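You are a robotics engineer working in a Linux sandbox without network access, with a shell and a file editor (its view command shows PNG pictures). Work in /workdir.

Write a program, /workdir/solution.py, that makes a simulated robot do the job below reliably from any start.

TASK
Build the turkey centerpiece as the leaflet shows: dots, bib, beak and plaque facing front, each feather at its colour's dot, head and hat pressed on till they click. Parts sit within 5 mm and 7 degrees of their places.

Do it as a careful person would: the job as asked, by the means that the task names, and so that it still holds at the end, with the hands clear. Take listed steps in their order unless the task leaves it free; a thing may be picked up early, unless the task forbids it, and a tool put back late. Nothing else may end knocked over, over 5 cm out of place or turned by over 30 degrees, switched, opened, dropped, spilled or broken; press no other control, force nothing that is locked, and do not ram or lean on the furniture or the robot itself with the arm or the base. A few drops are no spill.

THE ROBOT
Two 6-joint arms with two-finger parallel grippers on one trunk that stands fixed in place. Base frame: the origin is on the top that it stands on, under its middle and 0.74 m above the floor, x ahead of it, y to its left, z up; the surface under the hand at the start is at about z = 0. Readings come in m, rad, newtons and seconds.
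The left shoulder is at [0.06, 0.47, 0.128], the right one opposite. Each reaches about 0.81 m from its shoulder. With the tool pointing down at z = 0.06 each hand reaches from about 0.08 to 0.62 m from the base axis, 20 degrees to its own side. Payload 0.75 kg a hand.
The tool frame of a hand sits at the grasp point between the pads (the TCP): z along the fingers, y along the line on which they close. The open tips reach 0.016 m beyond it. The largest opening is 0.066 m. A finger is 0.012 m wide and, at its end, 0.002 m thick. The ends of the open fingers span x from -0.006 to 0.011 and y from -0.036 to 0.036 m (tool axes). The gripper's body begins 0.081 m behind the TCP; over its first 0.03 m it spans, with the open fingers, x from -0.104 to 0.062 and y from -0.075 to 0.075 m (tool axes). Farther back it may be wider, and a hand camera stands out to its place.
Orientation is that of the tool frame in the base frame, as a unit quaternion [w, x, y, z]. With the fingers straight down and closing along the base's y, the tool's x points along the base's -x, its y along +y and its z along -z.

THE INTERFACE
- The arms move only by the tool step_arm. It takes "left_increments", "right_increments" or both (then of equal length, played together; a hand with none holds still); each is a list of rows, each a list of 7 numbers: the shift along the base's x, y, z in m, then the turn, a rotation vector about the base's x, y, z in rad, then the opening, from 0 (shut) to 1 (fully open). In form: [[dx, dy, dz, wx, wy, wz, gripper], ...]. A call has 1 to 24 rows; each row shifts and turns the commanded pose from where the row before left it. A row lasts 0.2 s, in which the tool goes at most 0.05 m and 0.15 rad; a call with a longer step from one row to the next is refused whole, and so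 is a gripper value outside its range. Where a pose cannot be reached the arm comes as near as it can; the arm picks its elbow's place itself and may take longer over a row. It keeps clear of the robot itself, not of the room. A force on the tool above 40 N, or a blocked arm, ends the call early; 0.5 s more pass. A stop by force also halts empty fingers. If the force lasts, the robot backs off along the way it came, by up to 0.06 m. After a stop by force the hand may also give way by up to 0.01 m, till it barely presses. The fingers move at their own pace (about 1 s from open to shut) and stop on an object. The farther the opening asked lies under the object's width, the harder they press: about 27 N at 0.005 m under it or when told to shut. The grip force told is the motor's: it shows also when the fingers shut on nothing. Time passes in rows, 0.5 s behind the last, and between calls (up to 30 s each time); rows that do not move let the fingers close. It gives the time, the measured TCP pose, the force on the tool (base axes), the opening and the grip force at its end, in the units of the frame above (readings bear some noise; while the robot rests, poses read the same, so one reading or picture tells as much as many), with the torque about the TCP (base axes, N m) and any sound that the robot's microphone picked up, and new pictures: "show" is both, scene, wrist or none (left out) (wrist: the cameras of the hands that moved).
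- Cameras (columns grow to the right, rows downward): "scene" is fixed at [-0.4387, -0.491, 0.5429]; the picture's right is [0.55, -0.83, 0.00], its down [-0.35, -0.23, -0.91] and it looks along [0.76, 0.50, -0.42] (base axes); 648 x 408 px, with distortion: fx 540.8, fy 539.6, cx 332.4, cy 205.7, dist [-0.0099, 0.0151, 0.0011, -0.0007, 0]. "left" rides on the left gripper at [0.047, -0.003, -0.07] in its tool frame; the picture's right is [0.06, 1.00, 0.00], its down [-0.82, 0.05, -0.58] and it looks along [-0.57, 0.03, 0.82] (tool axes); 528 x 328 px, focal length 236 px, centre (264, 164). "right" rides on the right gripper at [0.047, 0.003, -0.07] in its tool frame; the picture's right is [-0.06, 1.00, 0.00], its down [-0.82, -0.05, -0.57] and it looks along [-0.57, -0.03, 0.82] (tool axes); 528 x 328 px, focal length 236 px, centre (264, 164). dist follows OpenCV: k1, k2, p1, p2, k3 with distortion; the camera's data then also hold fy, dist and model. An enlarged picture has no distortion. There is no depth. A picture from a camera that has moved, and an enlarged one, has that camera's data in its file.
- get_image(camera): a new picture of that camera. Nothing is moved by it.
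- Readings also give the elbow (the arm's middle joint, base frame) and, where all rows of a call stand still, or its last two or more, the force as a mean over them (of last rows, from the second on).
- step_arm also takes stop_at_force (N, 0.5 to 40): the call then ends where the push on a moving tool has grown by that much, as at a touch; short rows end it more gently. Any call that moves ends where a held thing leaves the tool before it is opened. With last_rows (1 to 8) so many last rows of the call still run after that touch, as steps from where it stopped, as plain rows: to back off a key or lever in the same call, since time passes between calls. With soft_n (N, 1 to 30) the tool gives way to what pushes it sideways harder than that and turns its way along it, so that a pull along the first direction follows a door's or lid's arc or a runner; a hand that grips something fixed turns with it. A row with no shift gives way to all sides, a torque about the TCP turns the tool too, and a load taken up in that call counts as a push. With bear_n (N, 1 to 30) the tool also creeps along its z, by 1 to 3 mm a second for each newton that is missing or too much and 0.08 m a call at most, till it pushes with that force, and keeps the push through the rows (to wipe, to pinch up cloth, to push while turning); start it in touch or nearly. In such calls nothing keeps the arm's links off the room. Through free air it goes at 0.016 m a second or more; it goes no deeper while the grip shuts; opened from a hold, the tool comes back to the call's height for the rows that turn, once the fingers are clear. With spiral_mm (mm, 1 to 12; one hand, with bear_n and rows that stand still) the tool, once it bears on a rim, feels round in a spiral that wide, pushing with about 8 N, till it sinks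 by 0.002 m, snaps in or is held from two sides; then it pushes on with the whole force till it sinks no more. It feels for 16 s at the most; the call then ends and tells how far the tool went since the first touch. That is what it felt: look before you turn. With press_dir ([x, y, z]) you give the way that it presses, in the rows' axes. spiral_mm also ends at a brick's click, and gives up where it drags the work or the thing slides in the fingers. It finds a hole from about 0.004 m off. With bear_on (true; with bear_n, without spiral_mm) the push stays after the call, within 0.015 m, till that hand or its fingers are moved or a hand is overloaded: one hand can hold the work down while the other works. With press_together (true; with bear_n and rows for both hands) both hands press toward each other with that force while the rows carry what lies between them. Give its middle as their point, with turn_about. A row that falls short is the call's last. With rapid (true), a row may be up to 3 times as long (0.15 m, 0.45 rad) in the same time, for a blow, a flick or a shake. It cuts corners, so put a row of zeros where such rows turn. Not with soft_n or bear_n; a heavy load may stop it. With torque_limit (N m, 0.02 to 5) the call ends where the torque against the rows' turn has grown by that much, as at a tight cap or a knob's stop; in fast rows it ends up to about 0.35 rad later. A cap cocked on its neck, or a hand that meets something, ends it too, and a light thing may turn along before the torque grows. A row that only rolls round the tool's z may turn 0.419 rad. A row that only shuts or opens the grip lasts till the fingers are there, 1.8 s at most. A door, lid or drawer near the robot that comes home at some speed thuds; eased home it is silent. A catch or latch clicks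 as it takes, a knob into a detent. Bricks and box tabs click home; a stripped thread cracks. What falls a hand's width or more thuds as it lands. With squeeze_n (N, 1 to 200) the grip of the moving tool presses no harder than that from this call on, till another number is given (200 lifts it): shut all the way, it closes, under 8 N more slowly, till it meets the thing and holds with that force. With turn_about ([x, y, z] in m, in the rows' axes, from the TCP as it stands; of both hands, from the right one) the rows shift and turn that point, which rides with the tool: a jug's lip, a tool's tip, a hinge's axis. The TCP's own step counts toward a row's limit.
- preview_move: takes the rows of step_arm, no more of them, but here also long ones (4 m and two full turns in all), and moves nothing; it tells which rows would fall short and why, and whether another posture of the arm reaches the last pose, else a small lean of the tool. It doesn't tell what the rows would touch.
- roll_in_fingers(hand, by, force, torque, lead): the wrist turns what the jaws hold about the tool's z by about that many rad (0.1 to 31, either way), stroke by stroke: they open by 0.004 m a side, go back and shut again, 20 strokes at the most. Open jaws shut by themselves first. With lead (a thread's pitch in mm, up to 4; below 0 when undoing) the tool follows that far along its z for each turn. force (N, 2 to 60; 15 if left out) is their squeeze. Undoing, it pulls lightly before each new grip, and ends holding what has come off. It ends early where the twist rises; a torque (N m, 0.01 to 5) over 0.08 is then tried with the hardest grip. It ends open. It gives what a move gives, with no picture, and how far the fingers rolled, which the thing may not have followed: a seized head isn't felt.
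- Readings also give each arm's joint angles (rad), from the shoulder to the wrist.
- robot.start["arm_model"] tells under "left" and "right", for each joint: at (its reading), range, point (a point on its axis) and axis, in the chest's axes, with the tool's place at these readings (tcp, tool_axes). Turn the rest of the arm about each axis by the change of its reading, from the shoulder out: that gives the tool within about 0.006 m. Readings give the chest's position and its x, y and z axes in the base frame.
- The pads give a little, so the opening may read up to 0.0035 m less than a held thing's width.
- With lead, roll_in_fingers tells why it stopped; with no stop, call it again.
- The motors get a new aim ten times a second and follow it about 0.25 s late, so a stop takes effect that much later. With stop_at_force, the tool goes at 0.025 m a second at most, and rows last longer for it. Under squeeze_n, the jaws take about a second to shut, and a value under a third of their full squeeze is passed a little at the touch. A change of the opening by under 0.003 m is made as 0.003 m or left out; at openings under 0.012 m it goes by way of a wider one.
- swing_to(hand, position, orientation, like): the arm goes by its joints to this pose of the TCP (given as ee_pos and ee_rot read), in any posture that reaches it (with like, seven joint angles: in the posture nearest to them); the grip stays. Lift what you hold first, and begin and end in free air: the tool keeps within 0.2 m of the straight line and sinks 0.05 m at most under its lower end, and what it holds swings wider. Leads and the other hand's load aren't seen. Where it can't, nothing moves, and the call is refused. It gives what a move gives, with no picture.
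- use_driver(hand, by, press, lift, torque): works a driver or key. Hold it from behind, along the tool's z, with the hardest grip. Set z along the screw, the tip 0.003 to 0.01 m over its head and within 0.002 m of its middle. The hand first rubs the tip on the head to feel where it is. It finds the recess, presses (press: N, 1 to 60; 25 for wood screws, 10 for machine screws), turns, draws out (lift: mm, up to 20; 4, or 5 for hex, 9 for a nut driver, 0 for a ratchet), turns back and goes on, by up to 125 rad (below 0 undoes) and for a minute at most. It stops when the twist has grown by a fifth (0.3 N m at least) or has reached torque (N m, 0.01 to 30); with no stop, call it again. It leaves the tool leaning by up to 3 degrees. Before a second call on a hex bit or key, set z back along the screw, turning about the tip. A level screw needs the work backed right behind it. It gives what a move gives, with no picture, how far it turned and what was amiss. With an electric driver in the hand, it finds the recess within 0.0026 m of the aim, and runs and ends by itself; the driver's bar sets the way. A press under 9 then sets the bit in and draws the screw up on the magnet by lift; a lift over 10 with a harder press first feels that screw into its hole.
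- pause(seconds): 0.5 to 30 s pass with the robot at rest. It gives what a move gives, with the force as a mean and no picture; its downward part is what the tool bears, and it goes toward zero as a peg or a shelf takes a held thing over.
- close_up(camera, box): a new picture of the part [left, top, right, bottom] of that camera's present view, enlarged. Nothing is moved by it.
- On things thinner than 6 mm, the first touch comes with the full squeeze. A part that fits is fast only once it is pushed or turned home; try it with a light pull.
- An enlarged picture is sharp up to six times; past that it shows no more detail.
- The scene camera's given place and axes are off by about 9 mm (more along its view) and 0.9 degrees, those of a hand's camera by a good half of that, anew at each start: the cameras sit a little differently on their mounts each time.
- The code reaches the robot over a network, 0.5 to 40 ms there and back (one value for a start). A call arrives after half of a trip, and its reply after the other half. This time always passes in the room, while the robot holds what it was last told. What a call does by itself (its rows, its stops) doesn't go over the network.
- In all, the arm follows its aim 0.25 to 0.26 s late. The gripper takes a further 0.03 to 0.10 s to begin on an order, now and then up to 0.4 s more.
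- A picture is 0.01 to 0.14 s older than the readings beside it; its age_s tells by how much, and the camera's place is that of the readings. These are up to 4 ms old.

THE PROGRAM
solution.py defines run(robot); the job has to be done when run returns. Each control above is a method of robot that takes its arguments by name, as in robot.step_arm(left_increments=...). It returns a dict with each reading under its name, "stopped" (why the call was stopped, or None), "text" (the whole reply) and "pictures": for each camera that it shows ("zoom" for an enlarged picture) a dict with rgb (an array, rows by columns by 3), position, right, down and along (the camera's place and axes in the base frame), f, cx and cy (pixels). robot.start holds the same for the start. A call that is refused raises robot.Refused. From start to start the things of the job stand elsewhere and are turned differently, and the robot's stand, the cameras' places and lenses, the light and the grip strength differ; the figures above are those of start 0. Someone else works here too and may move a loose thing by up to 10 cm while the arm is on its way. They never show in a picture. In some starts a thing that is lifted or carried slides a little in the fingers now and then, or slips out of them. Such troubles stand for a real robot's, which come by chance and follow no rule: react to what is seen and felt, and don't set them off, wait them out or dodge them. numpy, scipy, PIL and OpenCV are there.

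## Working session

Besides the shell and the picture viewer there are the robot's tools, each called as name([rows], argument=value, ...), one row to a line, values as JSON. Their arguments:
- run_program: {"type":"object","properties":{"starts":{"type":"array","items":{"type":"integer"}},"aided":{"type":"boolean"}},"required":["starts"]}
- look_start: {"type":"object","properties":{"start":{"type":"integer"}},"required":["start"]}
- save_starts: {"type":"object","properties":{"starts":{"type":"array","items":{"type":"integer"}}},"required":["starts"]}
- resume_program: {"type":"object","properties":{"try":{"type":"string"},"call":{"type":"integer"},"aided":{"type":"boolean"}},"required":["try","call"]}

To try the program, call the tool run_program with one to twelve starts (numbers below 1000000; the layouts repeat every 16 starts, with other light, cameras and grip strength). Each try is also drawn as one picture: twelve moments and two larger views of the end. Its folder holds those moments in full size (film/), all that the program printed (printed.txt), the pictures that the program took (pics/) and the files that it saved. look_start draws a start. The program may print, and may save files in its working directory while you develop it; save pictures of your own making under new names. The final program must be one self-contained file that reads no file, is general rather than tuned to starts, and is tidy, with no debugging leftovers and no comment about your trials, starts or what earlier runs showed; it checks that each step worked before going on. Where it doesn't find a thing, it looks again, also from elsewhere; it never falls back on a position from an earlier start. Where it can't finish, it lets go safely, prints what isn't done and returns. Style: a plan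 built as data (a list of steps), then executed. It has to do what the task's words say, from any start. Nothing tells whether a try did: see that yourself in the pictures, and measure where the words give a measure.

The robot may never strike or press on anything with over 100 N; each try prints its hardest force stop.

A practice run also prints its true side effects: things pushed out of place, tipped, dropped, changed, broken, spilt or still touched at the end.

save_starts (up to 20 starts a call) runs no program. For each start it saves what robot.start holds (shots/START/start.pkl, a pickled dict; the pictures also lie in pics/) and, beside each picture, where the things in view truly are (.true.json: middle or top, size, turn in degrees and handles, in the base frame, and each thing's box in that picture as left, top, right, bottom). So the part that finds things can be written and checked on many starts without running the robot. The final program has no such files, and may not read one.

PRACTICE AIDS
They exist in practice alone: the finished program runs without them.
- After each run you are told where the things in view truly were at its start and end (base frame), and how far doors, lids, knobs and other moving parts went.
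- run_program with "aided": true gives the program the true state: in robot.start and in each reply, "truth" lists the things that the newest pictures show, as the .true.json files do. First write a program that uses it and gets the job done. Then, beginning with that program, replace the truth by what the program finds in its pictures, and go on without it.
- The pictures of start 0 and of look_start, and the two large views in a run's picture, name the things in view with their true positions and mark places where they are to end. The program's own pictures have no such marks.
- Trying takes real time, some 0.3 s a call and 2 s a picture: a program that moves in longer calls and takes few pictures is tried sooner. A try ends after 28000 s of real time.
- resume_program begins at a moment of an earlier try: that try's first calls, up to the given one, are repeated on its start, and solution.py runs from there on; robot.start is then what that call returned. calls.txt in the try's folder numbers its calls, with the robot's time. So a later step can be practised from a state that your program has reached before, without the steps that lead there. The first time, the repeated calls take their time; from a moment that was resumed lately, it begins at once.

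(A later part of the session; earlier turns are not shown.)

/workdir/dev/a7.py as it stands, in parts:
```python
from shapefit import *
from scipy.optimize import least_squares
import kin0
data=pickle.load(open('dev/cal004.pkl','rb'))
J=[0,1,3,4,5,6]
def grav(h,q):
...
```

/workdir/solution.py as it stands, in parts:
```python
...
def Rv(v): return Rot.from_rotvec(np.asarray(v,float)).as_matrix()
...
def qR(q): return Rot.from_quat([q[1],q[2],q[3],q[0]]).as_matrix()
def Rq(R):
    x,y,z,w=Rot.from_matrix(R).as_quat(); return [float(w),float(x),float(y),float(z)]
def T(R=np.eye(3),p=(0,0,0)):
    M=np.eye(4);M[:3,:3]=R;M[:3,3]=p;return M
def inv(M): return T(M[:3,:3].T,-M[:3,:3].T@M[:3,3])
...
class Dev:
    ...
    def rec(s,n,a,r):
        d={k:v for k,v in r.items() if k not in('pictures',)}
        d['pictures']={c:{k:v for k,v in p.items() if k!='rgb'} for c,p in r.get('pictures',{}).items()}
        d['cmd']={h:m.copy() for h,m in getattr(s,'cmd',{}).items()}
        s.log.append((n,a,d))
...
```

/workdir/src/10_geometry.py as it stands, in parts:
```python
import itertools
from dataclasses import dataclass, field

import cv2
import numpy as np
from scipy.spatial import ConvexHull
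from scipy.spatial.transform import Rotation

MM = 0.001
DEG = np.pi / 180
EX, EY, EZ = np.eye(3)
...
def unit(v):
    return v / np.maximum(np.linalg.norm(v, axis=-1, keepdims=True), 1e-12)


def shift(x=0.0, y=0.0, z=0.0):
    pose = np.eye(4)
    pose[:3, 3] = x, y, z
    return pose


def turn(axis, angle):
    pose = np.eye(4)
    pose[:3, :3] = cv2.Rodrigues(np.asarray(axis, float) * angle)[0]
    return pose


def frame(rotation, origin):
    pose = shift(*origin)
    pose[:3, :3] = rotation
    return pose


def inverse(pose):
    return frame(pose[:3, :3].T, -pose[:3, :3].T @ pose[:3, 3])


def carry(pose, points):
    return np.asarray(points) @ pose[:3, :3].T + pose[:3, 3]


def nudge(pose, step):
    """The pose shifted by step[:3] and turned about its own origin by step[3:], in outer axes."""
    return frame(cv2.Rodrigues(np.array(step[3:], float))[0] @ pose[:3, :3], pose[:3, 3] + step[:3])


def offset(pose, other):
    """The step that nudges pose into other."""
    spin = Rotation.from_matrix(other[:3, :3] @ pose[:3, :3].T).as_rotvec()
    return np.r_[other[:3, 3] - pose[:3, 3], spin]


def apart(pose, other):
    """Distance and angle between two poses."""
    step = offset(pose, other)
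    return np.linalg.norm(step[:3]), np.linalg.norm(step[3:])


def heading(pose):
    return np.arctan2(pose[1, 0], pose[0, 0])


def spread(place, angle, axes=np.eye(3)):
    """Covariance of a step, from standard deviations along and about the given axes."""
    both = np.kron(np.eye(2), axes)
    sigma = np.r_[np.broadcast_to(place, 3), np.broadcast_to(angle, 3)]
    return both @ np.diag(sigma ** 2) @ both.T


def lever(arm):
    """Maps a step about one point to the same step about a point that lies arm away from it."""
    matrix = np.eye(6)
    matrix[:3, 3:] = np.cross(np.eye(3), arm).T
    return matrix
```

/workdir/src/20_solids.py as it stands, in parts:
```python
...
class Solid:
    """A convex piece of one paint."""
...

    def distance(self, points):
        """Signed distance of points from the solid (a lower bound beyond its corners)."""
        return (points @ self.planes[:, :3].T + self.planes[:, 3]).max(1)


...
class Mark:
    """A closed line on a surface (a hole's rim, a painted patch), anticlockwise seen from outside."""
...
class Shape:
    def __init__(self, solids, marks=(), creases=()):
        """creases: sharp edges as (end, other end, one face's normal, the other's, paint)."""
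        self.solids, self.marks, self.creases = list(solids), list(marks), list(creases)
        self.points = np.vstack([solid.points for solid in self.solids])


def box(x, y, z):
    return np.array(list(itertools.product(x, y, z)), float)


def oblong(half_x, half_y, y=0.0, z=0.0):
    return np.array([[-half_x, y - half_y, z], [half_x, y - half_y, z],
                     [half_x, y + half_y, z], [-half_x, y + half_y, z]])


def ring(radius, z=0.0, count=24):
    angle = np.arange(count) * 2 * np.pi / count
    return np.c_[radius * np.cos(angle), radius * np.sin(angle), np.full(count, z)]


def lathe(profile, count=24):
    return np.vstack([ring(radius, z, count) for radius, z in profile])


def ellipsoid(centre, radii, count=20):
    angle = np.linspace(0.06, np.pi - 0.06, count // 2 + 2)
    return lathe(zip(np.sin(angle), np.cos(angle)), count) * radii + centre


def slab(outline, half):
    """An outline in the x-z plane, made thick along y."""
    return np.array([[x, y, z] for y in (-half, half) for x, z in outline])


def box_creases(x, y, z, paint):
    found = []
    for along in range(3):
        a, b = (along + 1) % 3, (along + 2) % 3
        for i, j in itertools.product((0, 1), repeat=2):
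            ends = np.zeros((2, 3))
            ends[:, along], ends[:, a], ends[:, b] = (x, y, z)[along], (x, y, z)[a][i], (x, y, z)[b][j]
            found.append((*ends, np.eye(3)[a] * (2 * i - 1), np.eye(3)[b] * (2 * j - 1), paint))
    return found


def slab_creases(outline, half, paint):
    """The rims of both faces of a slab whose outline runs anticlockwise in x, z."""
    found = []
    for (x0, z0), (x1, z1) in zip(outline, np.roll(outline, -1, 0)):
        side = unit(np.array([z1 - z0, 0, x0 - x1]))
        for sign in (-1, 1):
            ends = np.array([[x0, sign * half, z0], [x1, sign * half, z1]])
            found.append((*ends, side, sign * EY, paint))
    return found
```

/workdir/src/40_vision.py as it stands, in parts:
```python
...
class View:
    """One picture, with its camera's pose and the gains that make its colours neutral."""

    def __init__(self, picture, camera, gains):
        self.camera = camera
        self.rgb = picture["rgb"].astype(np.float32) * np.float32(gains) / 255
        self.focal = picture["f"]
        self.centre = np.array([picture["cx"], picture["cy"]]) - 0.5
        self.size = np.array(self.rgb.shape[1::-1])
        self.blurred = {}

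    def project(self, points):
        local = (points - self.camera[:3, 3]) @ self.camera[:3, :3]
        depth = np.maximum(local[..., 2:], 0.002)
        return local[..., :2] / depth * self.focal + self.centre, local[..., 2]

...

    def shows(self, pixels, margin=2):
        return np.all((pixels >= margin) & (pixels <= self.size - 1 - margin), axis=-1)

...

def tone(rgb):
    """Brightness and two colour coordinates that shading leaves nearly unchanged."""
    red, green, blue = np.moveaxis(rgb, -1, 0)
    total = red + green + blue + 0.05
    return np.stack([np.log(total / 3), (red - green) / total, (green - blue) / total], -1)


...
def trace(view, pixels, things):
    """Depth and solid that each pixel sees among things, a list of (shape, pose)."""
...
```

```bash
cd /workdir && python3 - <<'EOF'
s=open('src/10_geometry.py').read()
s=s.replace('''import itertools
from dataclasses import dataclass, field
''','''import itertools
from dataclasses import dataclass, field
from functools import cached_property, lru_cache
''').replace('''from scipy.spatial import ConvexHull
''','''from scipy.optimize import least_squares
from scipy.spatial import ConvexHull
from scipy.spatial.distance import cdist
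''')
s=s.replace('''def heading(pose):''','''def between(pose, other, spacing=2 * MM):
    """Evenly spaced poses from just after pose up to other."""
    step = offset(pose, other)
    count = int(max(np.linalg.norm(step[:3]), 0.15 * np.linalg.norm(step[3:])) / spacing) + 1
    return [nudge(pose, step * k / count) for k in range(1, count + 1)]


def pointing(along, across, origin):
    """The pose whose z runs along one direction and whose y lies nearest to another."""
    z = unit(np.asarray(along, float))
    x = unit(np.cross(across, z))
    return frame(np.c_[x, np.cross(z, x), z], origin)


def bearing(azimuth, elevation):
    return np.array([np.cos(azimuth) * np.cos(elevation), np.sin(azimuth) * np.cos(elevation), np.sin(elevation)])


def heading(pose):''')
open('src/10_geometry.py','w').write(s)
s=open('src/20_solids.py').read()
s=s.replace('''    def distance(self, points):
        """Signed distance of points from the solid (a lower bound beyond its corners)."""
        return (points @ self.planes[:, :3].T + self.planes[:, 3]).max(1)
''','''    def skin(self, spacing):
        """Points all over the surface, about so far apart."""
        found = [self.points]
        for corners in self.points[ConvexHull(self.points).simplices]:
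            count = int(1.5 * cdist(corners, corners).max() / spacing) + 1
            shares = [(a, b, count - a - b) for a in range(count + 1) for b in range(count + 1 - a)]
            found.append(np.array(shares) @ corners / count)
        found = np.vstack(found)
        return found[np.unique(np.floor(found / spacing), axis=0, return_index=True)[1]]
''')
s=s.replace('''        self.points = np.vstack([solid.points for solid in self.solids])
''','''        self.points = np.vstack([solid.points for solid in self.solids])
        self.centre = (self.points.max(0) + self.points.min(0)) / 2
        self.radius = np.linalg.norm(self.points - self.centre, axis=1).max()

    @cached_property
    def skin(self):
        return np.vstack([solid.skin(np.clip(solid.radius / 4, 5 * MM, 18 * MM)) for solid in self.solids])


class Obstacles:
    """The table top and some placed shapes, ready for asking how near points come to them."""

    def __init__(self, things):
        placed = [(solid, pose) for shape, pose in things for solid in shape.solids]
        self.centres = np.array([carry(pose, solid.centre) for solid, pose in placed])
        self.radii = np.array([solid.radius for solid, _ in placed])
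        self.planes = [solid.planes @ inverse(pose) for solid, pose in placed]

    def gap(self, points, enough=40 * MM):
        least = min(enough, points[:, 2].min())
        outside = cdist(self.centres, points) - self.radii[:, None]
        for index in np.nonzero(outside.min(1) < least)[0]:
            near, planes = points[outside[index] < least], self.planes[index]
            if len(near):
                least = min(least, (near @ planes[:, :3].T + planes[:, 3]).max(1).min())
        return least
''')
s=s.replace('''def box(x, y, z):
    return np.array(list(itertools.product(x, y, z)), float)


def oblong(half_x, half_y, y=0.0, z=0.0):
    return np.array([[-half_x, y - half_y, z], [half_x, y - half_y, z],
                     [half_x, y + half_y, z], [-half_x, y + half_y, z]])


def ring(radius, z=0.0, count=24):
    angle = np.arange(count) * 2 * np.pi / count
    return np.c_[radius * np.cos(angle), radius * np.sin(angle), np.full(count, z)]
''','''# The builders below take millimetres and give points in metres.

def box(x, y, z):
    return np.array(list(itertools.product(x, y, z))) * MM


def oblong(half_x, half_y, y=0.0, z=0.0):
    return np.array([[-half_x, y - half_y, z], [half_x, y - half_y, z],
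                     [half_x, y + half_y, z], [-half_x, y + half_y, z]]) * MM


def ring(radius, z=0.0, count=24):
    angle = np.arange(count) * 2 * np.pi / count
    return np.c_[radius * np.cos(angle), radius * np.sin(angle), np.full(count, z)] * MM
''')
s=s.replace("count) * radii + centre","count) * radii + np.array(centre) * MM")
s=s.replace("for x, z in outline])","for x, z in outline]) * MM")
i=s.index("def box_creases");j=s.index("def slab_creases")
s=s[:i]+s[j:]
s=s.replace("[x1, sign * half, z1]])","[x1, sign * half, z1]]) * MM")
s+='''

def block(length, width, height, paint):
    """The solid and the creases of a block that stands on the origin."""
    outline = np.array([[length / 2, 0], [length / 2, height], [-length / 2, height], [-length / 2, 0]])
    across = [(np.array([x, -width / 2, z]) * MM, np.array([x, width / 2, z]) * MM,
               np.sign(x) * EX, EZ if z else -EZ, paint) for x, z in outline]
    return Solid(slab(outline, width / 2), paint), slab_creases(outline, width / 2, paint) + across
'''
open('src/20_solids.py','w').write(s)
EOF
cat > src/30_shapes.py <<'EOF'


# ---------------------------------------------------------------- the kit (each part's front is its -y)

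COLOURS = ("purple", "red", "orange", "yellow", "green", "teal", "pink")
HOLDER_SLOTS = [(x * MM, -45 * MM) for x in (-93, -31, 31, 93)] + [(x * MM, 45 * MM) for x in (-62, 0, 62)]


def fan_spoke(colour):
    """The pose on the fan whose z runs from the hub out through that colour's slot."""
    return shift(z=16 * MM) @ turn(EY, (COLOURS.index(colour) - 3) * 20 * DEG)


def plinth_shape():
    solid, creases = block(210, 164, 32, "walnut")
    holes = [oblong(66.5, 10, 56, 32), oblong(20.5, 14.5, -2, 32), oblong(60.5, 6.5, -60, 32)]
    return Shape([solid], [Mark(hole, "walnut", "walnut", True) for hole in holes], creases)


def fan_shape(radius=66, hub=16, half=9.3, slot=(6.8, 4.5), dot=(54.7, 6.1)):
    angle = np.linspace(0, np.pi, 25)
    outline = np.r_[[[radius, 0]], np.c_[radius * np.cos(angle), hub + radius * np.sin(angle)], [[-radius, 0]]]
    marks = []
    for colour in COLOURS:
        spoke = fan_spoke(colour)
        face = spoke @ shift(0, -half * MM, dot[0] * MM) @ turn(EX, 90 * DEG)
        marks += [Mark(carry(spoke, oblong(*slot, 0, radius - 0.2)), "beech", "beech", True),
                  Mark(carry(face, ring(dot[1], 0, 16)), colour, "white")]
    return Shape([Solid(slab(outline, half), "beech")], marks, slab_creases(outline, half, "beech"))


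def feather_shape(colour, side=((7.5, 25), (12.9, 55), (15.6, 85), (14.2, 100.6), (9.2, 113.2), (3.2, 119)),
                  half=4, quill=(6, 4)):
    outline = np.array([*side, *[(-x, z) for x, z in side[::-1]]])
    stem = box((-quill[0], quill[0]), (-quill[1], quill[1]), (0, side[0][1]))
    return Shape([Solid(slab(outline, half), colour), Solid(stem, "quill")], [], slab_creases(outline, half, colour))


def peg(bottom, top):
    return Solid(lathe([(2.5, bottom), (2.5, top - 1), (1.5, top)], 12), "peg")


def body_shape(belly=((16.9, 12), (23.5, 22), (24.9, 34), (24.6, 45), (20.8, 56), (14.8, 67), (9.7, 73)),
               neck=(9.7, 84), wing=(25.4, 38.2, 4.6, 14.9, 20.2), bib=(-21.6, 37.2, 13.9, 4.8, 17.3)):
    foot, creases = block(40, 28, 12.5, "foot")
    solids = [Solid(lathe(belly), "brown"), Solid(lathe([(neck[0], 70), neck]), "brown"), foot, peg(80, 91),
              Solid(ellipsoid((0, *bib[:2]), bib[2:]), "cream")]
    solids += [Solid(ellipsoid((sign * wing[0], 0, wing[1]), wing[2:]), "wing") for sign in (-1, 1)]
    return Shape(solids, [Mark(ring(*neck), "brown", "brown")], creases)


def head_shape(middle=16, radius=19, collar=(6.1, 34.6), top=42.5, beak=(5.2, 28.8, 15.9), eye=(24, 22, 4.2, 2.2)):
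    cone = np.r_[ring(beak[0], 17, 12), ring(0.4, beak[1], 6)]
    solids = [Solid(ellipsoid((0, 0, middle), radius, 32), "face"), Solid(lathe([(collar[0], 30), collar]), "face"),
              peg(34, top), Solid(carry(shift(z=beak[2] * MM) @ turn(EX, 90 * DEG), cone), "beak"),
              Solid(ellipsoid((3, -18, 8.5), (2.5, 2.5, 5), 12), "red", outlined=False)]
    marks = []
    for sign in (-1, 1):
        socket = shift(z=middle * MM) @ turn(EZ, sign * eye[0] * DEG) @ turn(EX, (90 - eye[1]) * DEG)
        marks += [Mark(carry(socket, ring(eye[2], radius - 0.3, 12)), "white", "face"),
                  Mark(carry(socket, ring(eye[3], radius + 0.2, 12)), "black", "white")]
    return Shape(solids, marks)


def hat_shape(brim=(21, 3), band=(13.7, 13.3, 8), crown=(11.7, 26.5)):
    solids = [Solid(lathe([(brim[0], 0), brim], 32), "black"),
              Solid(lathe([(band[0], brim[1]), band[1:]], 32), "gold"),
              Solid(lathe([band[1:], crown], 32), "black")]
    return Shape(solids)


def plaque_shape():
    solid, creases = block(120, 12, 36, "cream")
    return Shape([solid], [], creases)


def holder_shape():
    solid, creases = block(236, 130, 26, "pine")
    return Shape([solid], [], creases)


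def leaflet_shape(front=-96, top=(20, 265), back=97):
    board = np.r_[box((-210, 210), (front, front + 3), (0,)), box((-210, 210), (top[0], top[0] + 3), top[1:])]
    stand = np.r_[box((-205, 205), (front + 10, back), (0,)), box((-205, 205), top[:1], (top[1] - 30,))]
    return Shape([Solid(board, "paper"), Solid(stand, "any", outlined=False)])


# ---------------------------------------------------------------- the robot's own parts

def finger_piece(*levels):
    """Part of the +y finger, from cross-sections (z, least x, most x, inner y, outer y)."""
    return np.vstack([box(level[1:3], level[3:], level[:1]) for level in levels])


TIP_END, TIP_ROOT = (16, -1.6, 8.2, -0.15, 1.4), (-12, -11.5, 14.1, 2.55, 12.7)
FINGER = Shape([Solid(finger_piece(TIP_END, TIP_ROOT), "finger"),
                Solid(finger_piece((-12, -11.7, 14.3, 2.3, 13), (-52, -29, 29, 3, 23), (-81, -22, 22, 3, 23)),
                      "finger", outlined=False)])
PALM = Shape(Solid(box(*span), "finger", outlined=False) for span in (
    ((-24, 24), (-76, 76), (-114, -81)), ((24, 64), (-10, 10), (-92, -66)),
    ((-106, -50), (-28, 28), (-146, -92)), ((-50, 28), (-28, 28), (-200, -114))))
FOREARM = Shape([Solid(box((-25, 25), (-28, 28), (-25, 270)), "finger", outlined=False)])
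UPPER_ARM = Shape([Solid(box((-70, 25), (-32, 32), (40, 330)), "finger", outlined=False)])
ARM_BASE = Shape([Solid(lathe([(112, 0), (112, 12), (75, 80), (60, 165)], 12), "finger", outlined=False)])
POLE = Shape([Solid(lathe([(55, 0), (55, 50), (40, 110)], 12), "finger", outlined=False),
              Solid(np.r_[ring(32, 60, 8), ring(45, 700, 8) - 0.18 * EX], "finger", outlined=False)])


def finger_points(points, opening):
    """Points of one finger, placed on both fingers of a hand that stands so far open."""
    return [(points + EY * opening / 2) * [1, sign, 1] for sign in (1, -1)]


@lru_cache(maxsize=64)
def hand_shape(opening):
    fingers = [Solid(points, solid.paint, solid.outlined)
               for solid in FINGER.solids for points in finger_points(solid.points, opening)]
    return Shape(fingers + PALM.solids)
EOF
cat > src/50_arm.py <<'EOF'


# ---------------------------------------------------------------- one arm

UPPER_LENGTH, FORE_LENGTH, HAND_LENGTH = 0.30585, 0.3, 0.1997
WIDE_OPEN = 66 * MM
JOINT_LIMITS = np.array([[-2.2, -1.2, 0.25, -2.9, 0.25, -2.95], [2.2, 1.36, 2.6, 2.9, 2.13, 2.95]])
JOINT_SLACK = np.array([3.5, 7, 8, 2.5, 2.5, 3]) * 0.001
JOINT_REACH = np.array([0.5, 0.55, 0.45, 0.2, 0.25, 0.12])
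# How far off the readings may be: joint zeros, the arm's base, the camera on its mount.
FLAW_SIZES = np.r_[np.array([0.7, 0.7, 0.7, 2, 2, 2]) * DEG, [3 * MM] * 3, [0.4 * DEG] * 3,
                   [5 * MM] * 3, [0.5 * DEG] * 3]


class Setback(Exception):
    """Something did not go as planned; the step that was under way may be tried afresh."""


def link_poses(joints):
    """Poses of upper arm, forearm and tool, seen from the shoulder."""
    upper = turn(EZ, joints[0]) @ turn(EY, joints[1])
    fore = upper @ shift(z=UPPER_LENGTH) @ turn(EY, joints[2]) @ turn(EZ, joints[3])
    tool = fore @ shift(z=FORE_LENGTH) @ turn(EY, joints[4]) @ turn(EZ, joints[5]) @ shift(z=HAND_LENGTH)
    return upper, fore, tool


def joint_angles(tool):
    """The elbow-up joint angles for a tool pose seen from the shoulder; a straight elbow if it is too far."""
    wrist = tool[:3, 3] - HAND_LENGTH * tool[:3, 2]
    bend = (wrist @ wrist - UPPER_LENGTH ** 2 - FORE_LENGTH ** 2) / (2 * UPPER_LENGTH * FORE_LENGTH)
    waist, elbow = np.arctan2(wrist[1], wrist[0]), np.arccos(np.clip(bend, -1, 1))
    shoulder = (np.arctan2(np.hypot(*wrist[:2]), wrist[2])
                - np.arctan2(FORE_LENGTH * np.sin(elbow), UPPER_LENGTH + FORE_LENGTH * np.cos(elbow)))
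    rest = (turn(EZ, waist) @ turn(EY, shoulder + elbow)).T @ tool
    return np.array([waist, shoulder, elbow, np.arctan2(rest[1, 2], rest[0, 2]),
                     np.arccos(np.clip(rest[2, 2], -1, 1)), np.arctan2(rest[2, 1], -rest[2, 0])])


def travel(joints, other):
    """A rough measure, in metres, of how far the arm moves between two postures."""
    return np.linalg.norm((other - joints) * JOINT_REACH, axis=-1)


def sweep(joints, other, spacing):
    return np.linspace(joints, other, int(travel(joints, other) / spacing) + 2)[1:]


class Arm:
    def __init__(self, robot, side):
        self.robot, self.side = robot, side
        start = robot.start
        self.shoulder = shift(*np.add(start["chest position"], start["arm_model"][side]["point"][1]))
        self.read(start)
        picture = start["pictures"][side]
        axes = Rotation.from_matrix(np.c_[picture["right"], picture["down"], picture["along"]]).as_matrix()
        self.given_mount = inverse(self.shoulder @ link_poses(self.joints)[2]) @ frame(axes, picture["position"])
        self.set_flaws(np.zeros(len(FLAW_SIZES)))
        self.aim, self.sag = self.joints, np.zeros(6)
        self.grip = self.opening / WIDE_OPEN
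        self.gains = None
        self.held = None

    def set_flaws(self, flaws):
        self.flaws, self.zeros = flaws, flaws[:6]
        self.base, self.mount = nudge(self.shoulder, flaws[6:12]), nudge(self.given_mount, flaws[12:])

    def read(self, reply):
        w, x, y, z = reply[f"{self.side}_ee_rot"]
        tool = frame(Rotation.from_quat([x, y, z, w]).as_matrix(), reply[f"{self.side}_ee_pos"])
        self.joints = joint_angles(inverse(self.shoulder) @ tool)
        self.opening = reply[f"{self.side}_opening"]

    def tool_at(self, joints):
        return self.base @ link_poses(joints + self.zeros)[2]

    @property
    def pose(self):
        return self.tool_at(self.joints)

    def joints_for(self, pose, spare=0.0):
        """The readings at which the tool truly has this pose, or None if it is out of reach."""
        joints = joint_angles(inverse(self.base) @ pose) - self.zeros
        return joints if np.all((joints > JOINT_LIMITS[0] + spare) & (joints < JOINT_LIMITS[1] - spare)) else None

    def parts(self, joints=None, opening=None):
        """The arm's hand, forearm and upper arm as (shape, pose)."""
        upper, fore, tool = self.base @ link_poses((self.joints if joints is None else joints) + self.zeros)
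        hand = hand_shape(round(self.opening if opening is None else opening, 4))
        return [(hand, tool), (FOREARM, fore), (UPPER_ARM, upper)]

    def send(self, aims, **options):
        """Commands a list of postures as rows of tool steps; returns what was heard on the way."""
        rows, heard = [], ""
        for aim in aims:
            step = offset(link_poses(self.aim)[2], link_poses(aim)[2])
            count = int(max(np.linalg.norm(step[:3]) / 0.048, np.linalg.norm(step[3:]) / 0.145)) + 1
            rows += [[*map(float, step / count), float(self.grip)]] * count
            self.aim = aim
        for first in range(0, len(rows), 24):
            reply = self.robot.step_arm(**{f"{self.side}_increments": rows[first:first + 24]}, **options)
            self.read(reply)
            heard += reply["text"]
            if reply["stopped"]:
                self.aim, self.sag = self.joints, np.zeros(6)
                raise Setback(f"the {self.side} arm was stopped: {reply['stopped']}")
        return heard

    def follow(self, path, touching=False):
        """Moves through postures. Each joint is led by its slack, which is given back at the end."""
        steps = np.diff([self.joints, *path], axis=0)
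        leads = JOINT_SLACK * np.clip(steps / 0.001, -1, 1)
        aims = [self.joints + leads[0]] * (len(path) > 1) + [*(path + leads)] + [path[-1] + leads[-1]] * 2
        heard = self.send(np.array(aims + [path[-1]]) + self.sag)
        if not touching:
            self.sag = self.sag + path[-1] - self.joints
        return heard

    def glide(self, pose, spacing=8 * MM, touching=False):
        """Moves the tool straight to a pose."""
        path = [self.joints_for(stop, -0.04) for stop in between(self.pose, pose, spacing)]
        if any(joints is None for joints in path):
            raise Setback(f"the {self.side} arm cannot reach that far")
        return self.follow(np.array(path), touching)

    def settle(self, pose, within=1 * MM, tries=5):
        for _ in range(tries):
            distance, angle = apart(self.pose, pose)
            if max(distance, 0.1 * angle) < within:
                break
            self.glide(pose)

    def open_to(self, opening):
        self.grip = min(opening / WIDE_OPEN, 1.0)
        self.send([self.aim] * 3)
EOF
```

```text
(no output)
```

```bash
cd /workdir && python3 - <<'EOF'
s=open('src/50_arm.py').read()
s=s.replace('''        return joints if np.all((joints > JOINT_LIMITS[0] + spare) & (joints < JOINT_LIMITS[1] - spare)) else None
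''','''        return joints if leeway(joints) > spare else None
''')
s=s.replace('''def travel(joints, other):''','''def leeway(joints):
    """How far the joints are from their limits, and the hand from folding onto the forearm."""
    folding = 2.1 - 0.35 * (abs(joints[5]) - 1.5) - joints[4]
    return min((joints - JOINT_LIMITS[0]).min(), (JOINT_LIMITS[1] - joints).min(), folding)


def travel(joints, other):''')
s=s.replace('''        leads = JOINT_SLACK * np.clip(steps / 0.001, -1, 1)
''','''        leads = JOINT_SLACK * np.sign(steps) * (abs(steps).sum(0) > 0.0007)
''')
open('src/50_arm.py','w').write(s)
s=open('src/30_shapes.py').read()
s=s.replace("(-32, 32), (40, 330)","(-32, 32), (120, 330)")
open('src/30_shapes.py','w').write(s)
EOF
cat > src/60_room.py <<'EOF'


# ---------------------------------------------------------------- what is where, and how to get there

TALLEST_THING = 0.27
ROOMY = 18 * MM
TABLE_COLOUR = np.array([0.47, 0.53, 0.57])


class Thing:
    """Something on the table. It may ride on a base: another thing, or the arm that holds it."""

    def __init__(self, name, shape):
        self.name, self.shape = name, shape
        self.base = self.local = None

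    @property
    def known(self):
        return self.local is not None and (not isinstance(self.base, Thing) or self.base.known)

    @property
    def pose(self):
        return self.local if self.base is None else self.base.pose @ self.local

    @property
    def middle(self):
        return carry(self.pose, self.shape.centre)

    def put(self, pose, base=None):
        self.base, self.local = base, pose if base is None else inverse(base.pose) @ pose

    def forget(self):
        self.base = self.local = None


class Room:
    def __init__(self, robot):
        self.robot = robot
        self.arms = [Arm(robot, "left"), Arm(robot, "right")]
        shapes = {"plinth": plinth_shape(), "holder": holder_shape(), "leaflet": leaflet_shape(),
                  "fan": fan_shape(), "plaque": plaque_shape(), "body": body_shape(), "head": head_shape(),
                  "hat": hat_shape(), **{f"{colour} feather": feather_shape(colour) for colour in COLOURS}}
        self.things = {name: Thing(name, shape) for name, shape in shapes.items()}
        self.floor = TALLEST_THING
        self.random = np.random.default_rng(0)

    def other(self, arm):
        return self.arms[1 - self.arms.index(arm)]

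    def standing(self, without=()):
        """The robot's fixed parts and the known things, as (shape, pose)."""
        fixed = [(POLE, np.eye(4))] + [(ARM_BASE, shift(*arm.shoulder[:2, 3])) for arm in self.arms]
        return fixed + [(thing.shape, thing.pose) for thing in self.things.values()
                        if thing.known and thing not in without]

    def scenery(self, without=()):
        return self.standing(without) + self.arms[0].parts() + self.arms[1].parts()

    def gap(self, arm, joints, obstacles, opening, load=None):
        """How near the arm comes to the obstacles in a posture; load is (shape, pose in the tool)."""
        upper, fore, tool = arm.base @ link_poses(joints + arm.zeros)
        hand = [PALM.skin, *finger_points(FINGER.skin, opening)]
        if load is not None:
            hand.append(carry(load[1], load[0].skin))
        points = np.r_[carry(tool, np.vstack(hand)), carry(fore, FOREARM.skin), carry(upper, UPPER_ARM.skin)]
        low = points[:-len(UPPER_ARM.skin), 2].min() - self.floor
        return min(obstacles.gap(points), low)

    def route(self, arm, goal):
        """Postures to pass through on a clear way to the goal, or None."""
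        obstacles = Obstacles(self.standing([arm.held]) + self.other(arm).parts())
        load = arm.held and (arm.held.shape, arm.held.local)
        ends = np.array([arm.joints, goal])
        end_gaps = np.array([self.gap(arm, joints, obstacles, arm.opening, load) for joints in ends])
        if end_gaps[1] < 0:
            return None

        def clear(stops):
            path = np.vstack([sweep(a, b, 12 * MM) for a, b in zip(stops, stops[1:])])
            return all(self.gap(arm, joints, obstacles, arm.opening, load)
                       > min(ROOMY, (end_gaps + 0.15 * travel(ends, joints)).min()) - 1.5 * MM
                       for joints in self.random.permutation(path))

        for boldness in np.linspace(0, 1, 300):
            detour = self.random.normal(size=(2, 6)) * [0.4, 0.4, 0.5, 0.4, 0.5, 0.3] - [0, 0.6, 0, 0, 0, 0]
            vias = ends + detour * np.sqrt(boldness)
            stops = [ends[0], *vias, goal]
            if min(map(leeway, vias)) > min(0, *map(leeway, ends)) - 0.01 and clear(stops):
                return stops
        return None

    def go(self, arm, goal):
        """Takes the arm to a posture through free air; the other arm makes way if it has to."""
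        stops = self.route(arm, goal)
        if stops is None:
            self.park(self.other(arm), make_way=False)
            stops = self.route(arm, goal)
        if stops is None:
            raise Setback(f"there is no clear way for the {arm.side} arm")
        self.drive(arm, stops)

    def drive(self, arm, stops):
        legs = [sweep(a, b, 28 * MM) for a, b in zip(stops, stops[1:]) if travel(a, b) > 0]
        if legs:
            arm.follow(np.vstack(legs))

    def park(self, arm, make_way=True):
        rest = np.array([0.25 * np.sign(arm.shoulder[1, 3]), -0.2, 1.45, 0, 1.5, 0])
        if make_way:
            self.go(arm, rest)
        else:
            self.drive(arm, self.route(arm, rest) or [])

    def viewpoints(self, arm, target, distances, elevations):
        """Postures in which the arm's camera looks at the target from these distances and elevations."""
        found, to_tool = [], inverse(arm.mount)
        for distance, elevation, azimuth in itertools.product(distances, elevations, range(0, 360, 20)):
            away = bearing(azimuth * DEG, elevation * DEG)
            camera = pointing(-away, EZ, target + distance * away)
            found += [arm.joints_for(camera @ turn(EZ, roll * DEG) @ to_tool, 0.08) for roll in range(0, 360, 45)]
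        return [joints for joints in found if joints is not None]

    def clear_postures(self, arm, postures, also=()):
        """Those of the postures that leave room to all that stands, one by one."""
        obstacles = Obstacles(self.standing() + list(also))
        return (joints for joints in postures if self.gap(arm, joints, obstacles, WIDE_OPEN) > ROOMY)

    def bare_view(self, arm, joints=None):
        """The arm's whole view with no picture in it, for working out what it would show."""
        camera = arm.tool_at(arm.joints if joints is None else joints) @ arm.mount
        return View(self.robot.start["pictures"][arm.side], camera)

    def look(self, arm, points=None, margin=8):
        """A new picture from the arm's camera, enlarged about the points if they are given."""
        whole = self.bare_view(arm)
        if points is None:
            picture = self.robot.get_image(camera=arm.side)["pictures"][arm.side]
        else:
            pixels = np.clip(whole.project(points)[0], 0, whole.size)
            size = np.clip((np.ptp(pixels, axis=0) + 2 * margin) / whole.size, 1 / 5, 1).max() * whole.size
            corner = np.clip((pixels.max(0) + pixels.min(0) - size) / 2, 0, whole.size - size)
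            region = [int(edge) for edge in (*corner, *(corner + size))]
            picture = self.robot.close_up(camera=arm.side, box=region)["pictures"]["zoom"]
        if arm.gains is None:
            arm.gains = self.white_balance(View(picture, whole.camera))
        return View(picture, whole.camera, arm.gains)

    def white_balance(self, view):
        """The gains that give the table top, the bluest thing below the camera, its own colour."""
        pixels = pixel_grid(view, 4).reshape(-1, 2)
        bare = np.isinf(trace(view, pixels, self.scenery())[0]) & on_table(view.table_points(pixels, 0))
        colours = view.colours(pixels[bare][None], 1.5)[0]
        blueness = colours[:, 2] / (colours[:, 0] + 0.05)
        low, high = np.percentile(blueness, [60, 90])
        return TABLE_COLOUR / np.median(colours[(blueness >= low) & (blueness <= high)], axis=0)

    def sight(self, view, thing, cov, pose=None):
        return fit(view, thing.shape, thing.pose if pose is None else pose, cov, self.scenery([thing]))


def on_table(points):
    """Whether points lie over the part of the table that the arms work on."""
    return (points[..., 0] > -0.02) & (points[..., 0] < 0.72) & (abs(points[..., 1]) < 0.66)
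EOF
cat > src/62_calibration.py <<'EOF'


# ---------------------------------------------------------------- learning how the readings err

def sighting(view, found, place, angle):
    """A fitted pose in its camera's frame, and the weights for a miss from it."""
    axes = np.kron(np.eye(2), view.camera[:3, :3].T)
    cov = axes @ found.cov @ axes.T + spread(place, angle)
    return inverse(view.camera) @ found.pose, np.linalg.cholesky(np.linalg.inv(cov)).T


def shaky(view, pose, place, angle):
    """Covariance of a thing's pose as seen by a camera whose own pose is only known so well."""
    arm = lever(pose[:3, 3] - view.camera[:3, 3])
    return arm @ spread(place, angle) @ arm.T


def adjust(room, sightings):
    """Sets both arms' flaws and the plinth's pose so as to explain the sightings best.
    A sighting is (arm, posture, pose seen, weights): of the plinth, or without a posture of the fingers."""
    plinth = room.things["plinth"]
    guess = plinth.pose if plinth.known else np.eye(4)

    def misses(values):
        for arm, flaws in zip(room.arms, values[:-3].reshape(2, -1)):
            arm.set_flaws(flaws * FLAW_SIZES)
        pose = shift(*(guess[:2, 3] + values[-3:-1] * 0.01)) @ turn(EZ, heading(guess) + values[-1] * 0.03)
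        if plinth.known:
            plinth.put(pose)
        rows = [values[:-3], values[-3:] * 0.01]
        for arm, joints, seen, weights in sightings:
            expected = inverse(arm.mount) if joints is None else inverse(arm.tool_at(joints) @ arm.mount) @ pose
            rows.append(weights @ offset(seen, expected))
        return np.concatenate(rows)

    first = np.r_[np.concatenate([arm.flaws / FLAW_SIZES for arm in room.arms]), 0, 0, 0]
    return misses(least_squares(misses, first, loss="soft_l1", f_scale=2.5, ftol=1e-3, diff_step=None).x)


def sight_fingers(room, arm):
    """Sightings of the arm's own fingertips, half shut and wide open."""
    sightings = []
    for opening in (WIDE_OPEN, 26 * MM):
        arm.open_to(opening)
        shape = hand_shape(round(arm.opening, 4))
        view = room.look(arm, carry(arm.pose, shape.solids[0].points[:4] * [[[1, 1, 1]], [[1, -1, 1]]]).reshape(-1, 3), 45)
        found = fit(view, shape, arm.pose, shaky(view, arm.pose, 5 * MM, 0.5 * DEG), rounds=5)
        if found.support > 0.7:
            sightings.append((arm, None, *sighting(view, found, 0.4 * MM, 0.3 * DEG)))
    arm.open_to(WIDE_OPEN)
    return sightings


def varied(postures, first, count):
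    """So many of the postures, as unlike as can be, in an order that makes the way short."""
    postures, chosen = np.array(postures), [first]
    for _ in range(count):
        chosen.append(postures[cdist(postures, chosen).min(1).argmax()])
    for k in range(1, count):
        chosen[k:] = sorted(chosen[k:], key=lambda joints: travel(chosen[k - 1], joints))
    return chosen[1:]


def sight_plinth(room, arm, sightings):
    """Adds sightings of the plinth from many postures of one arm, learning from each."""
    plinth, missed = room.things["plinth"], 0
    postures = room.viewpoints(arm, plinth.middle, (0.4, 0.47), (48, 62, 76))
    postures = room.clear_postures(arm, postures, room.other(arm).parts())
    for count, joints in enumerate(varied(list(postures), arm.joints, 8)):
        room.go(arm, joints)
        rough = count - missed < 3
        view = room.look(arm, carry(plinth.pose, plinth.shape.points), 30 if rough else 12)
        found = room.sight(view, plinth, shaky(view, plinth.pose, 6 * MM, (2.5 if rough else 1.2) * DEG))
        if found.support > 0.7:
            sightings.append((arm, arm.joints, *sighting(view, found, 0.5 * MM, 0.1 * DEG)))
            adjust(room, sightings)
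        else:
            missed += 1
        if missed > 2:
            plinth.forget()
            raise Setback("the plinth is no longer where it was seen")
EOF
python3 - <<'EOF'
s=open('/workdir/src/40_vision.py').read()
s=s.replace('''    def __init__(self, picture, camera, gains):
        self.camera = camera
        self.rgb = picture["rgb"].astype(np.float32) * np.float32(gains) / 255
        self.focal = picture["f"]
        self.centre = np.array([picture["cx"], picture["cy"]]) - 0.5
        self.size = np.array(self.rgb.shape[1::-1])
        self.blurred = {}
''','''    def __init__(self, picture, camera, gains=1.0):
        self.picture, self.camera, self.gains = picture, camera, gains
        self.focal = picture["f"]
        self.centre = np.array([picture["cx"], picture["cy"]]) - 0.5
        self.size = np.array(picture["rgb"].shape[1::-1])
        self.blurred = {}

    @cached_property
    def rgb(self):
        return self.picture["rgb"].astype(np.float32) * np.float32(self.gains) / 255
''')
s=s.replace('''    def shows(self''','''    def table_points(self, pixels, height):
        rays = self.rays(pixels)
        return self.camera[:3, 3] + rays * (height - self.camera[2, 3]) / np.minimum(rays[:, 2:], -0.001)

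    def shows(self''')
s=s.replace('''def tone(rgb):''','''def pixel_grid(view, step):
    return np.stack(np.meshgrid(*(np.arange(step / 2, size, step) for size in view.size)), -1)


def tone(rgb):''')
open('/workdir/src/40_vision.py','w').write(s)
EOF
cat > src/42_paints.py <<'EOF'


_c=dict(walnut=(125,82,55),beech=(175,128,75),white=(215,205,190),purple=(105,60,135),red=(170,45,45),orange=(205,120,55),yellow=(200,170,50),green=(80,135,65),teal=(45,130,130),pink=(200,125,150),
 quill=(120,85,50),brown=(125,78,50),foot=(170,100,40),peg=(185,140,85),wing=(85,58,42),cream=(205,192,165),face=(155,98,58),beak=(210,160,55),black=(55,55,53),gold=(150,118,55),pine=(170,135,80),finger=(44,42,39),paper=(160,155,143))
_W=np.linalg.cholesky(np.linalg.inv(np.array([[.16,0,0],[0,.0016,.0008],[0,.0008,.0009]])))
PAINTS={k:(tone(np.array(v)/255),_W) for k,v in _c.items()}
EOF
cat > dev/hooks.py <<'EOF'


# ======== dev hooks
import pickle, time
np.set_printoptions(precision=2, suppress=True, linewidth=220)
DEV = dict(views=[], calls=0, truth={}, log=[], t0=time.time())
NAMES = {'turkey plinth':'plinth','tail fan':'fan','turkey body':'body','turkey head':'head','pilgrim hat':'hat','thanks plaque':'plaque','feather holder':'holder','turkey leaflet':'leaflet'}
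LOG = open('dev.txt', 'w')
def say(*a):
    print('[%d]' % DEV['calls'], *a, file=LOG, flush=True)
def note_truth(r):
    for t in r.get('truth', []) or []:
        DEV['truth'][NAMES.get(t['name'], t['name'])] = t
class Spy:
    def __init__(s, robot):
        s.r = robot; s.start = robot.start; s.Refused = robot.Refused; note_truth(robot.start)
    def __getattr__(s, n):
        f = getattr(s.r, n)
        def call(**a):
            r = f(**a); DEV['calls'] += 1; DEV['last'] = r; note_truth(r)
            DEV['log'].append((n, a, {k: v for k, v in r.items() if k not in ('pictures', 'text')}))
            return r
        return call
def true_pose(name):
    t = DEV['truth'][name]
    P = shift(*t['centre'][:2], t['foot_top_z'][0]) @ turn(EZ, t['yaw'] * DEG)
    return P @ shift(y=5 * MM) if name == 'head' else P
_look = Room.look
def look(self, arm, *a, **k):
    v = _look(self, arm, *a, **k)
    v.rec = dict(call=DEV['calls'], side=arm.side, camera=v.camera, gains=arm.gains, f=v.focal, cx=v.picture['cx'], cy=v.picture['cy'], joints=arm.joints,
                 things={n: t.pose for n, t in self.things.items() if t.known}, arms=[(b.opening, [p for _, p in b.parts()]) for b in self.arms], fits=[],
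                 truth=DEV['last'].get('truth'), why=DEV.get('why'))
    DEV['views'].append(v.rec)
    return v
Room.look = look
_sight = Room.sight
def sight(self, view, thing, cov, pose=None):
    f = _sight(self, view, thing, cov, pose); p = thing.pose if pose is None else pose
    view.rec['fits'].append((thing.name, p, cov, f.pose, f.cov, f.support, f.count)); e = offset(p, f.pose)
    say('   sight', thing.name, view.rec['side'], 'sup %.2f n %d' % (f.support, f.count), e[:3] / MM, e[3:] / DEG)
    return f
Room.sight = sight
def dump():
    pickle.dump(DEV['views'], open('views.pkl', 'wb')); pickle.dump((DEV['log'], DEV['truth']), open('log.pkl', 'wb'))
    say('cpu %.0f s, wall %.0f s' % (time.process_time(), time.time() - DEV['t0']))
EOF
cat > dev/e6.py <<'EOF'
def run(robot):
    try: run2(Spy(robot))
    finally: dump()
def run2(robot):
    room=Room(robot);T=room.things;S=[]
    for arm in room.arms:
        side=np.sign(arm.shoulder[1,3])
        arm.glide(shift(z=max(0.01,0.31-arm.pose[2,3]))@arm.pose,20*MM)
    for arm in room.arms:
        side=np.sign(arm.shoulder[1,3])
        P=room.viewpoints(arm,np.array([.3,.15*side,0]),(.42,),(75,))
        room.go(arm,min(room.clear_postures(arm,P,room.other(arm).parts()),key=lambda q:travel(q,arm.joints)))
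        room.look(arm);say('gains',arm.gains)
        S+=sight_fingers(room,arm);room.park(arm)
    adjust(room,S);say('fingers',len(S),[a.flaws[12:]*1000 for a in room.arms])
    T['plinth'].put(true_pose('plinth'))
    for arm in room.arms:
        sight_plinth(room,arm,S);room.park(arm)
    r=adjust(room,S);say('rms',r[38:].reshape(-1,6).std(0),'plinth',offset(true_pose('plinth'),T['plinth'].pose)*1000)
    for a in room.arms: say(a.side,a.flaws[:6]/DEG,a.flaws[6:9]/MM,a.flaws[9:12]/DEG,a.flaws[12:15]/MM,a.flaws[15:]/DEG)
    pickle.dump([(a.side,a.given_mount,*rest) for a,*rest in S],open('cal.pkl','wb'))
    DEV['why']='survey'
    for arm in room.arms:
        side=np.sign(arm.shoulder[1,3])
        for x,y in [(.35,.05),(.35,.25),(.35,.45)]:
            P=room.viewpoints(arm,np.array([x,y*side,0]),(.42,),(65,80))
            cost=lambda q: travel(q,arm.joints)*.2+abs((arm.tool_at(q)@arm.mount)[0,0])
            room.go(arm,min(room.clear_postures(arm,P,room.other(arm).parts()),key=cost));room.look(arm)
        room.park(arm)
    for n,t in T.items():
        if n in DEV['truth'] and n!='plinth': t.put(true_pose(n))
    room.floor=0.;DEV['why']='close'
    for n in ['holder','holder','leaflet','fan','plaque','body','head','hat']:
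        t=T[n]
        if not t.known: continue
        arm=room.arms[0 if t.middle[1]>.05 else 1]
        P=list(room.clear_postures(arm,room.viewpoints(arm,t.middle,(.25+t.shape.radius,),(30,45,60)),room.other(arm).parts()))
        P.sort(key=lambda q:travel(q,arm.joints))
        if not P: say('no view',n);continue
        room.go(arm,P[room.random.integers(len(P)//3+1)])
        pts=carry(t.pose,t.shape.points)
        v=room.look(arm,np.r_[pts,pts+[0,0,.1]] if n=='holder' else pts);room.sight(v,t,spread(2*MM,1*DEG))
EOF
cat > build.sh <<'EOF'
#!/bin/bash
# build.sh [dev files...]: solution.py = src + optional dev files
cd /workdir; cat src/*.py "$@" > solution.py; python3 -c "import ast;ast.parse(open('solution.py').read())"
EOF
chmod +x build.sh; ./build.sh dev/hooks.py dev/e6.py
cat > dev/fake.py <<'EOF'
# kinematic stand-in for the robot: catches crashes before a real try
import pickle,sys,os,json,glob,numpy as np
sys.path.insert(0,'/workdir/dev');import kin0
class Fake:
    class Refused(Exception): pass
    def __init__(s,n):
        s.start=pickle.load(open(f'/workdir/shots/{n}/start.pkl','rb'));s.state=dict(s.start)
        s.start['truth']=[t for f in glob.glob(f'/workdir/shots/{n}/pics/*.true.json') for t in json.load(open(f))['things']]
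    def step_arm(s,**a):
        for h in('left','right'):
            rows=a.get(h+'_increments')
            if rows is None: continue
            assert 0<len(rows)<=24
            R=kin0.qR(s.state[h+'_ee_rot']);p=np.array(s.state[h+'_ee_pos'])
            for r in rows:
                assert np.linalg.norm(r[:3])<=.05 and np.linalg.norm(r[3:6])<=.15 and 0<=r[6]<=1
                p=p+r[:3];R=kin0.Rv(r[3:6])@R
            s.state[h+'_ee_rot']=kin0.Rq(R);s.state[h+'_ee_pos']=list(p);s.state[h+'_opening']=.066*rows[-1][6]
        return dict(s.state)
    def get_image(s,camera): return dict(pictures=s.start['pictures'])
    def close_up(s,camera,box):
        assert 0<=box[0]<box[2]<=528 and 0<=box[1]<box[3]<=328,box
        return dict(pictures=dict(zoom=s.start['pictures'][camera]))
if __name__=='__main__':
    os.makedirs('/tmp/fake',exist_ok=True);os.chdir('/tmp/fake');G={}
    exec(compile(open('/workdir/solution.py').read(),'solution.py','exec'),G)
    def fit(view,shape,pose,cov,others=(),rounds=4): return G['Fit'](pose,cov*.01,1.,100)
    G['fit']=fit;G['Room'].white_balance=lambda s,v:np.ones(3)
    G['run'](Fake(int(sys.argv[1])))
EOF
time python3 dev/fake.py 0 && tail -5 /tmp/fake/dev.txt
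```

```text
Traceback (most recent call last):
  File "/workdir/dev/fake.py", line 29, in <module>
    G['run'](Fake(int(sys.argv[1])))
    ~~~~~~~~^^^^^^^^^^^^^^^^^^^^^^^^
  File "solution.py", line 1014, in run
    try: run2(Spy(robot))
         ~~~~^^^^^^^^^^^^
  File "solution.py", line 1020, in run2
    arm.glide(shift(z=max(0.01,0.31-arm.pose[2,3]))@arm.pose,20*MM)
    ~~~~~~~~~^^^^^^^^^^^^^^^^^^^^^^^^^^^^^^^^^^^^^^^^^^^^^^^^^^^^^^
  File "solution.py", line 710, in glide
    raise Setback(f"the {self.side} arm cannot reach that far")
Setback: the right arm cannot reach that far

real	0m0.539s
user	0m0.555s
sys	0m0.068s
```

```bash
cd /workdir && python3 - <<'EOF'
s=open('src/60_room.py').read()
s=s.replace('''    def park(self''','''    def rise(self, arm):
        """Lifts the hand above everything on the table by the shoulder alone."""
        joints = arm.joints
        while arm.tool_at(joints)[2, 3] < TALLEST_THING + 0.05 and joints[1] > JOINT_LIMITS[0, 1]:
            joints = joints - [0, 0.02, 0, 0, 0, 0]
        self.drive(arm, [arm.joints, joints])

    def park(self''')
open('src/60_room.py','w').write(s)
s=open('dev/e6.py').read()
s=s.replace("arm.glide(shift(z=max(0.01,0.31-arm.pose[2,3]))@arm.pose,20*MM)","room.rise(arm)")
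open('dev/e6.py','w').write(s)
EOF
./build.sh dev/hooks.py dev/e6.py; for s in 0 2 6; do python3 dev/fake.py $s && tail -2 /tmp/fake/dev.txt; done
```

```text
Traceback (most recent call last):
  File "/workdir/dev/fake.py", line 29, in <module>
    G['run'](Fake(int(sys.argv[1])))
    ~~~~~~~~^^^^^^^^^^^^^^^^^^^^^^^^
  File "solution.py", line 1021, in run
    try: run2(Spy(robot))
         ~~~~^^^^^^^^^^^^
  File "solution.py", line 1038, in run2
    r=adjust(room,S);say('rms',r[38:].reshape(-1,6).std(0),'plinth',offset(true_pose('plinth'),T['plinth'].pose)*1000)
                               ~~~~~~~~~~~~~~^^^^^^
ValueError: cannot reshape array of size 121 into shape (6)
Traceback (most recent call last):
  File "/workdir/dev/fake.py", line 29, in <module>
    G['run'](Fake(int(sys.argv[1])))
    ~~~~~~~~^^^^^^^^^^^^^^^^^^^^^^^^
  File "solution.py", line 1021, in run
    try: run2(Spy(robot))
         ~~~~^^^^^^^^^^^^
  File "solution.py", line 1038, in run2
    r=adjust(room,S);say('rms',r[38:].reshape(-1,6).std(0),'plinth',offset(true_pose('plinth'),T['plinth'].pose)*1000)
                               ~~~~~~~~~~~~~~^^^^^^
ValueError: cannot reshape array of size 121 into shape (6)
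Traceback (most recent call last):
  File "/workdir/dev/fake.py", line 29, in <module>
    G['run'](Fake(int(sys.argv[1])))
    ~~~~~~~~^^^^^^^^^^^^^^^^^^^^^^^^
  File "solution.py", line 1021, in run
    try: run2(Spy(robot))
         ~~~~^^^^^^^^^^^^
  File "solution.py", line 1038, in run2
    r=adjust(room,S);say('rms',r[38:].reshape(-1,6).std(0),'plinth',offset(true_pose('plinth'),T['plinth'].pose)*1000)
                               ~~~~~~~~~~~~~~^^^^^^
ValueError: cannot reshape array of size 121 into shape (6)
```

```bash
cd /workdir && sed -i 's/r\[38:\]/r[39:]/' dev/e6.py && ./build.sh dev/hooks.py dev/e6.py; for s in 0 2 6; do python3 dev/fake.py $s 2>&1 | tail -3 && tail -1 /tmp/fake/dev.txt; done
```

```text
[99] cpu 3 s, wall 3 s
[102] cpu 3 s, wall 3 s
[103] cpu 3 s, wall 3 s
```

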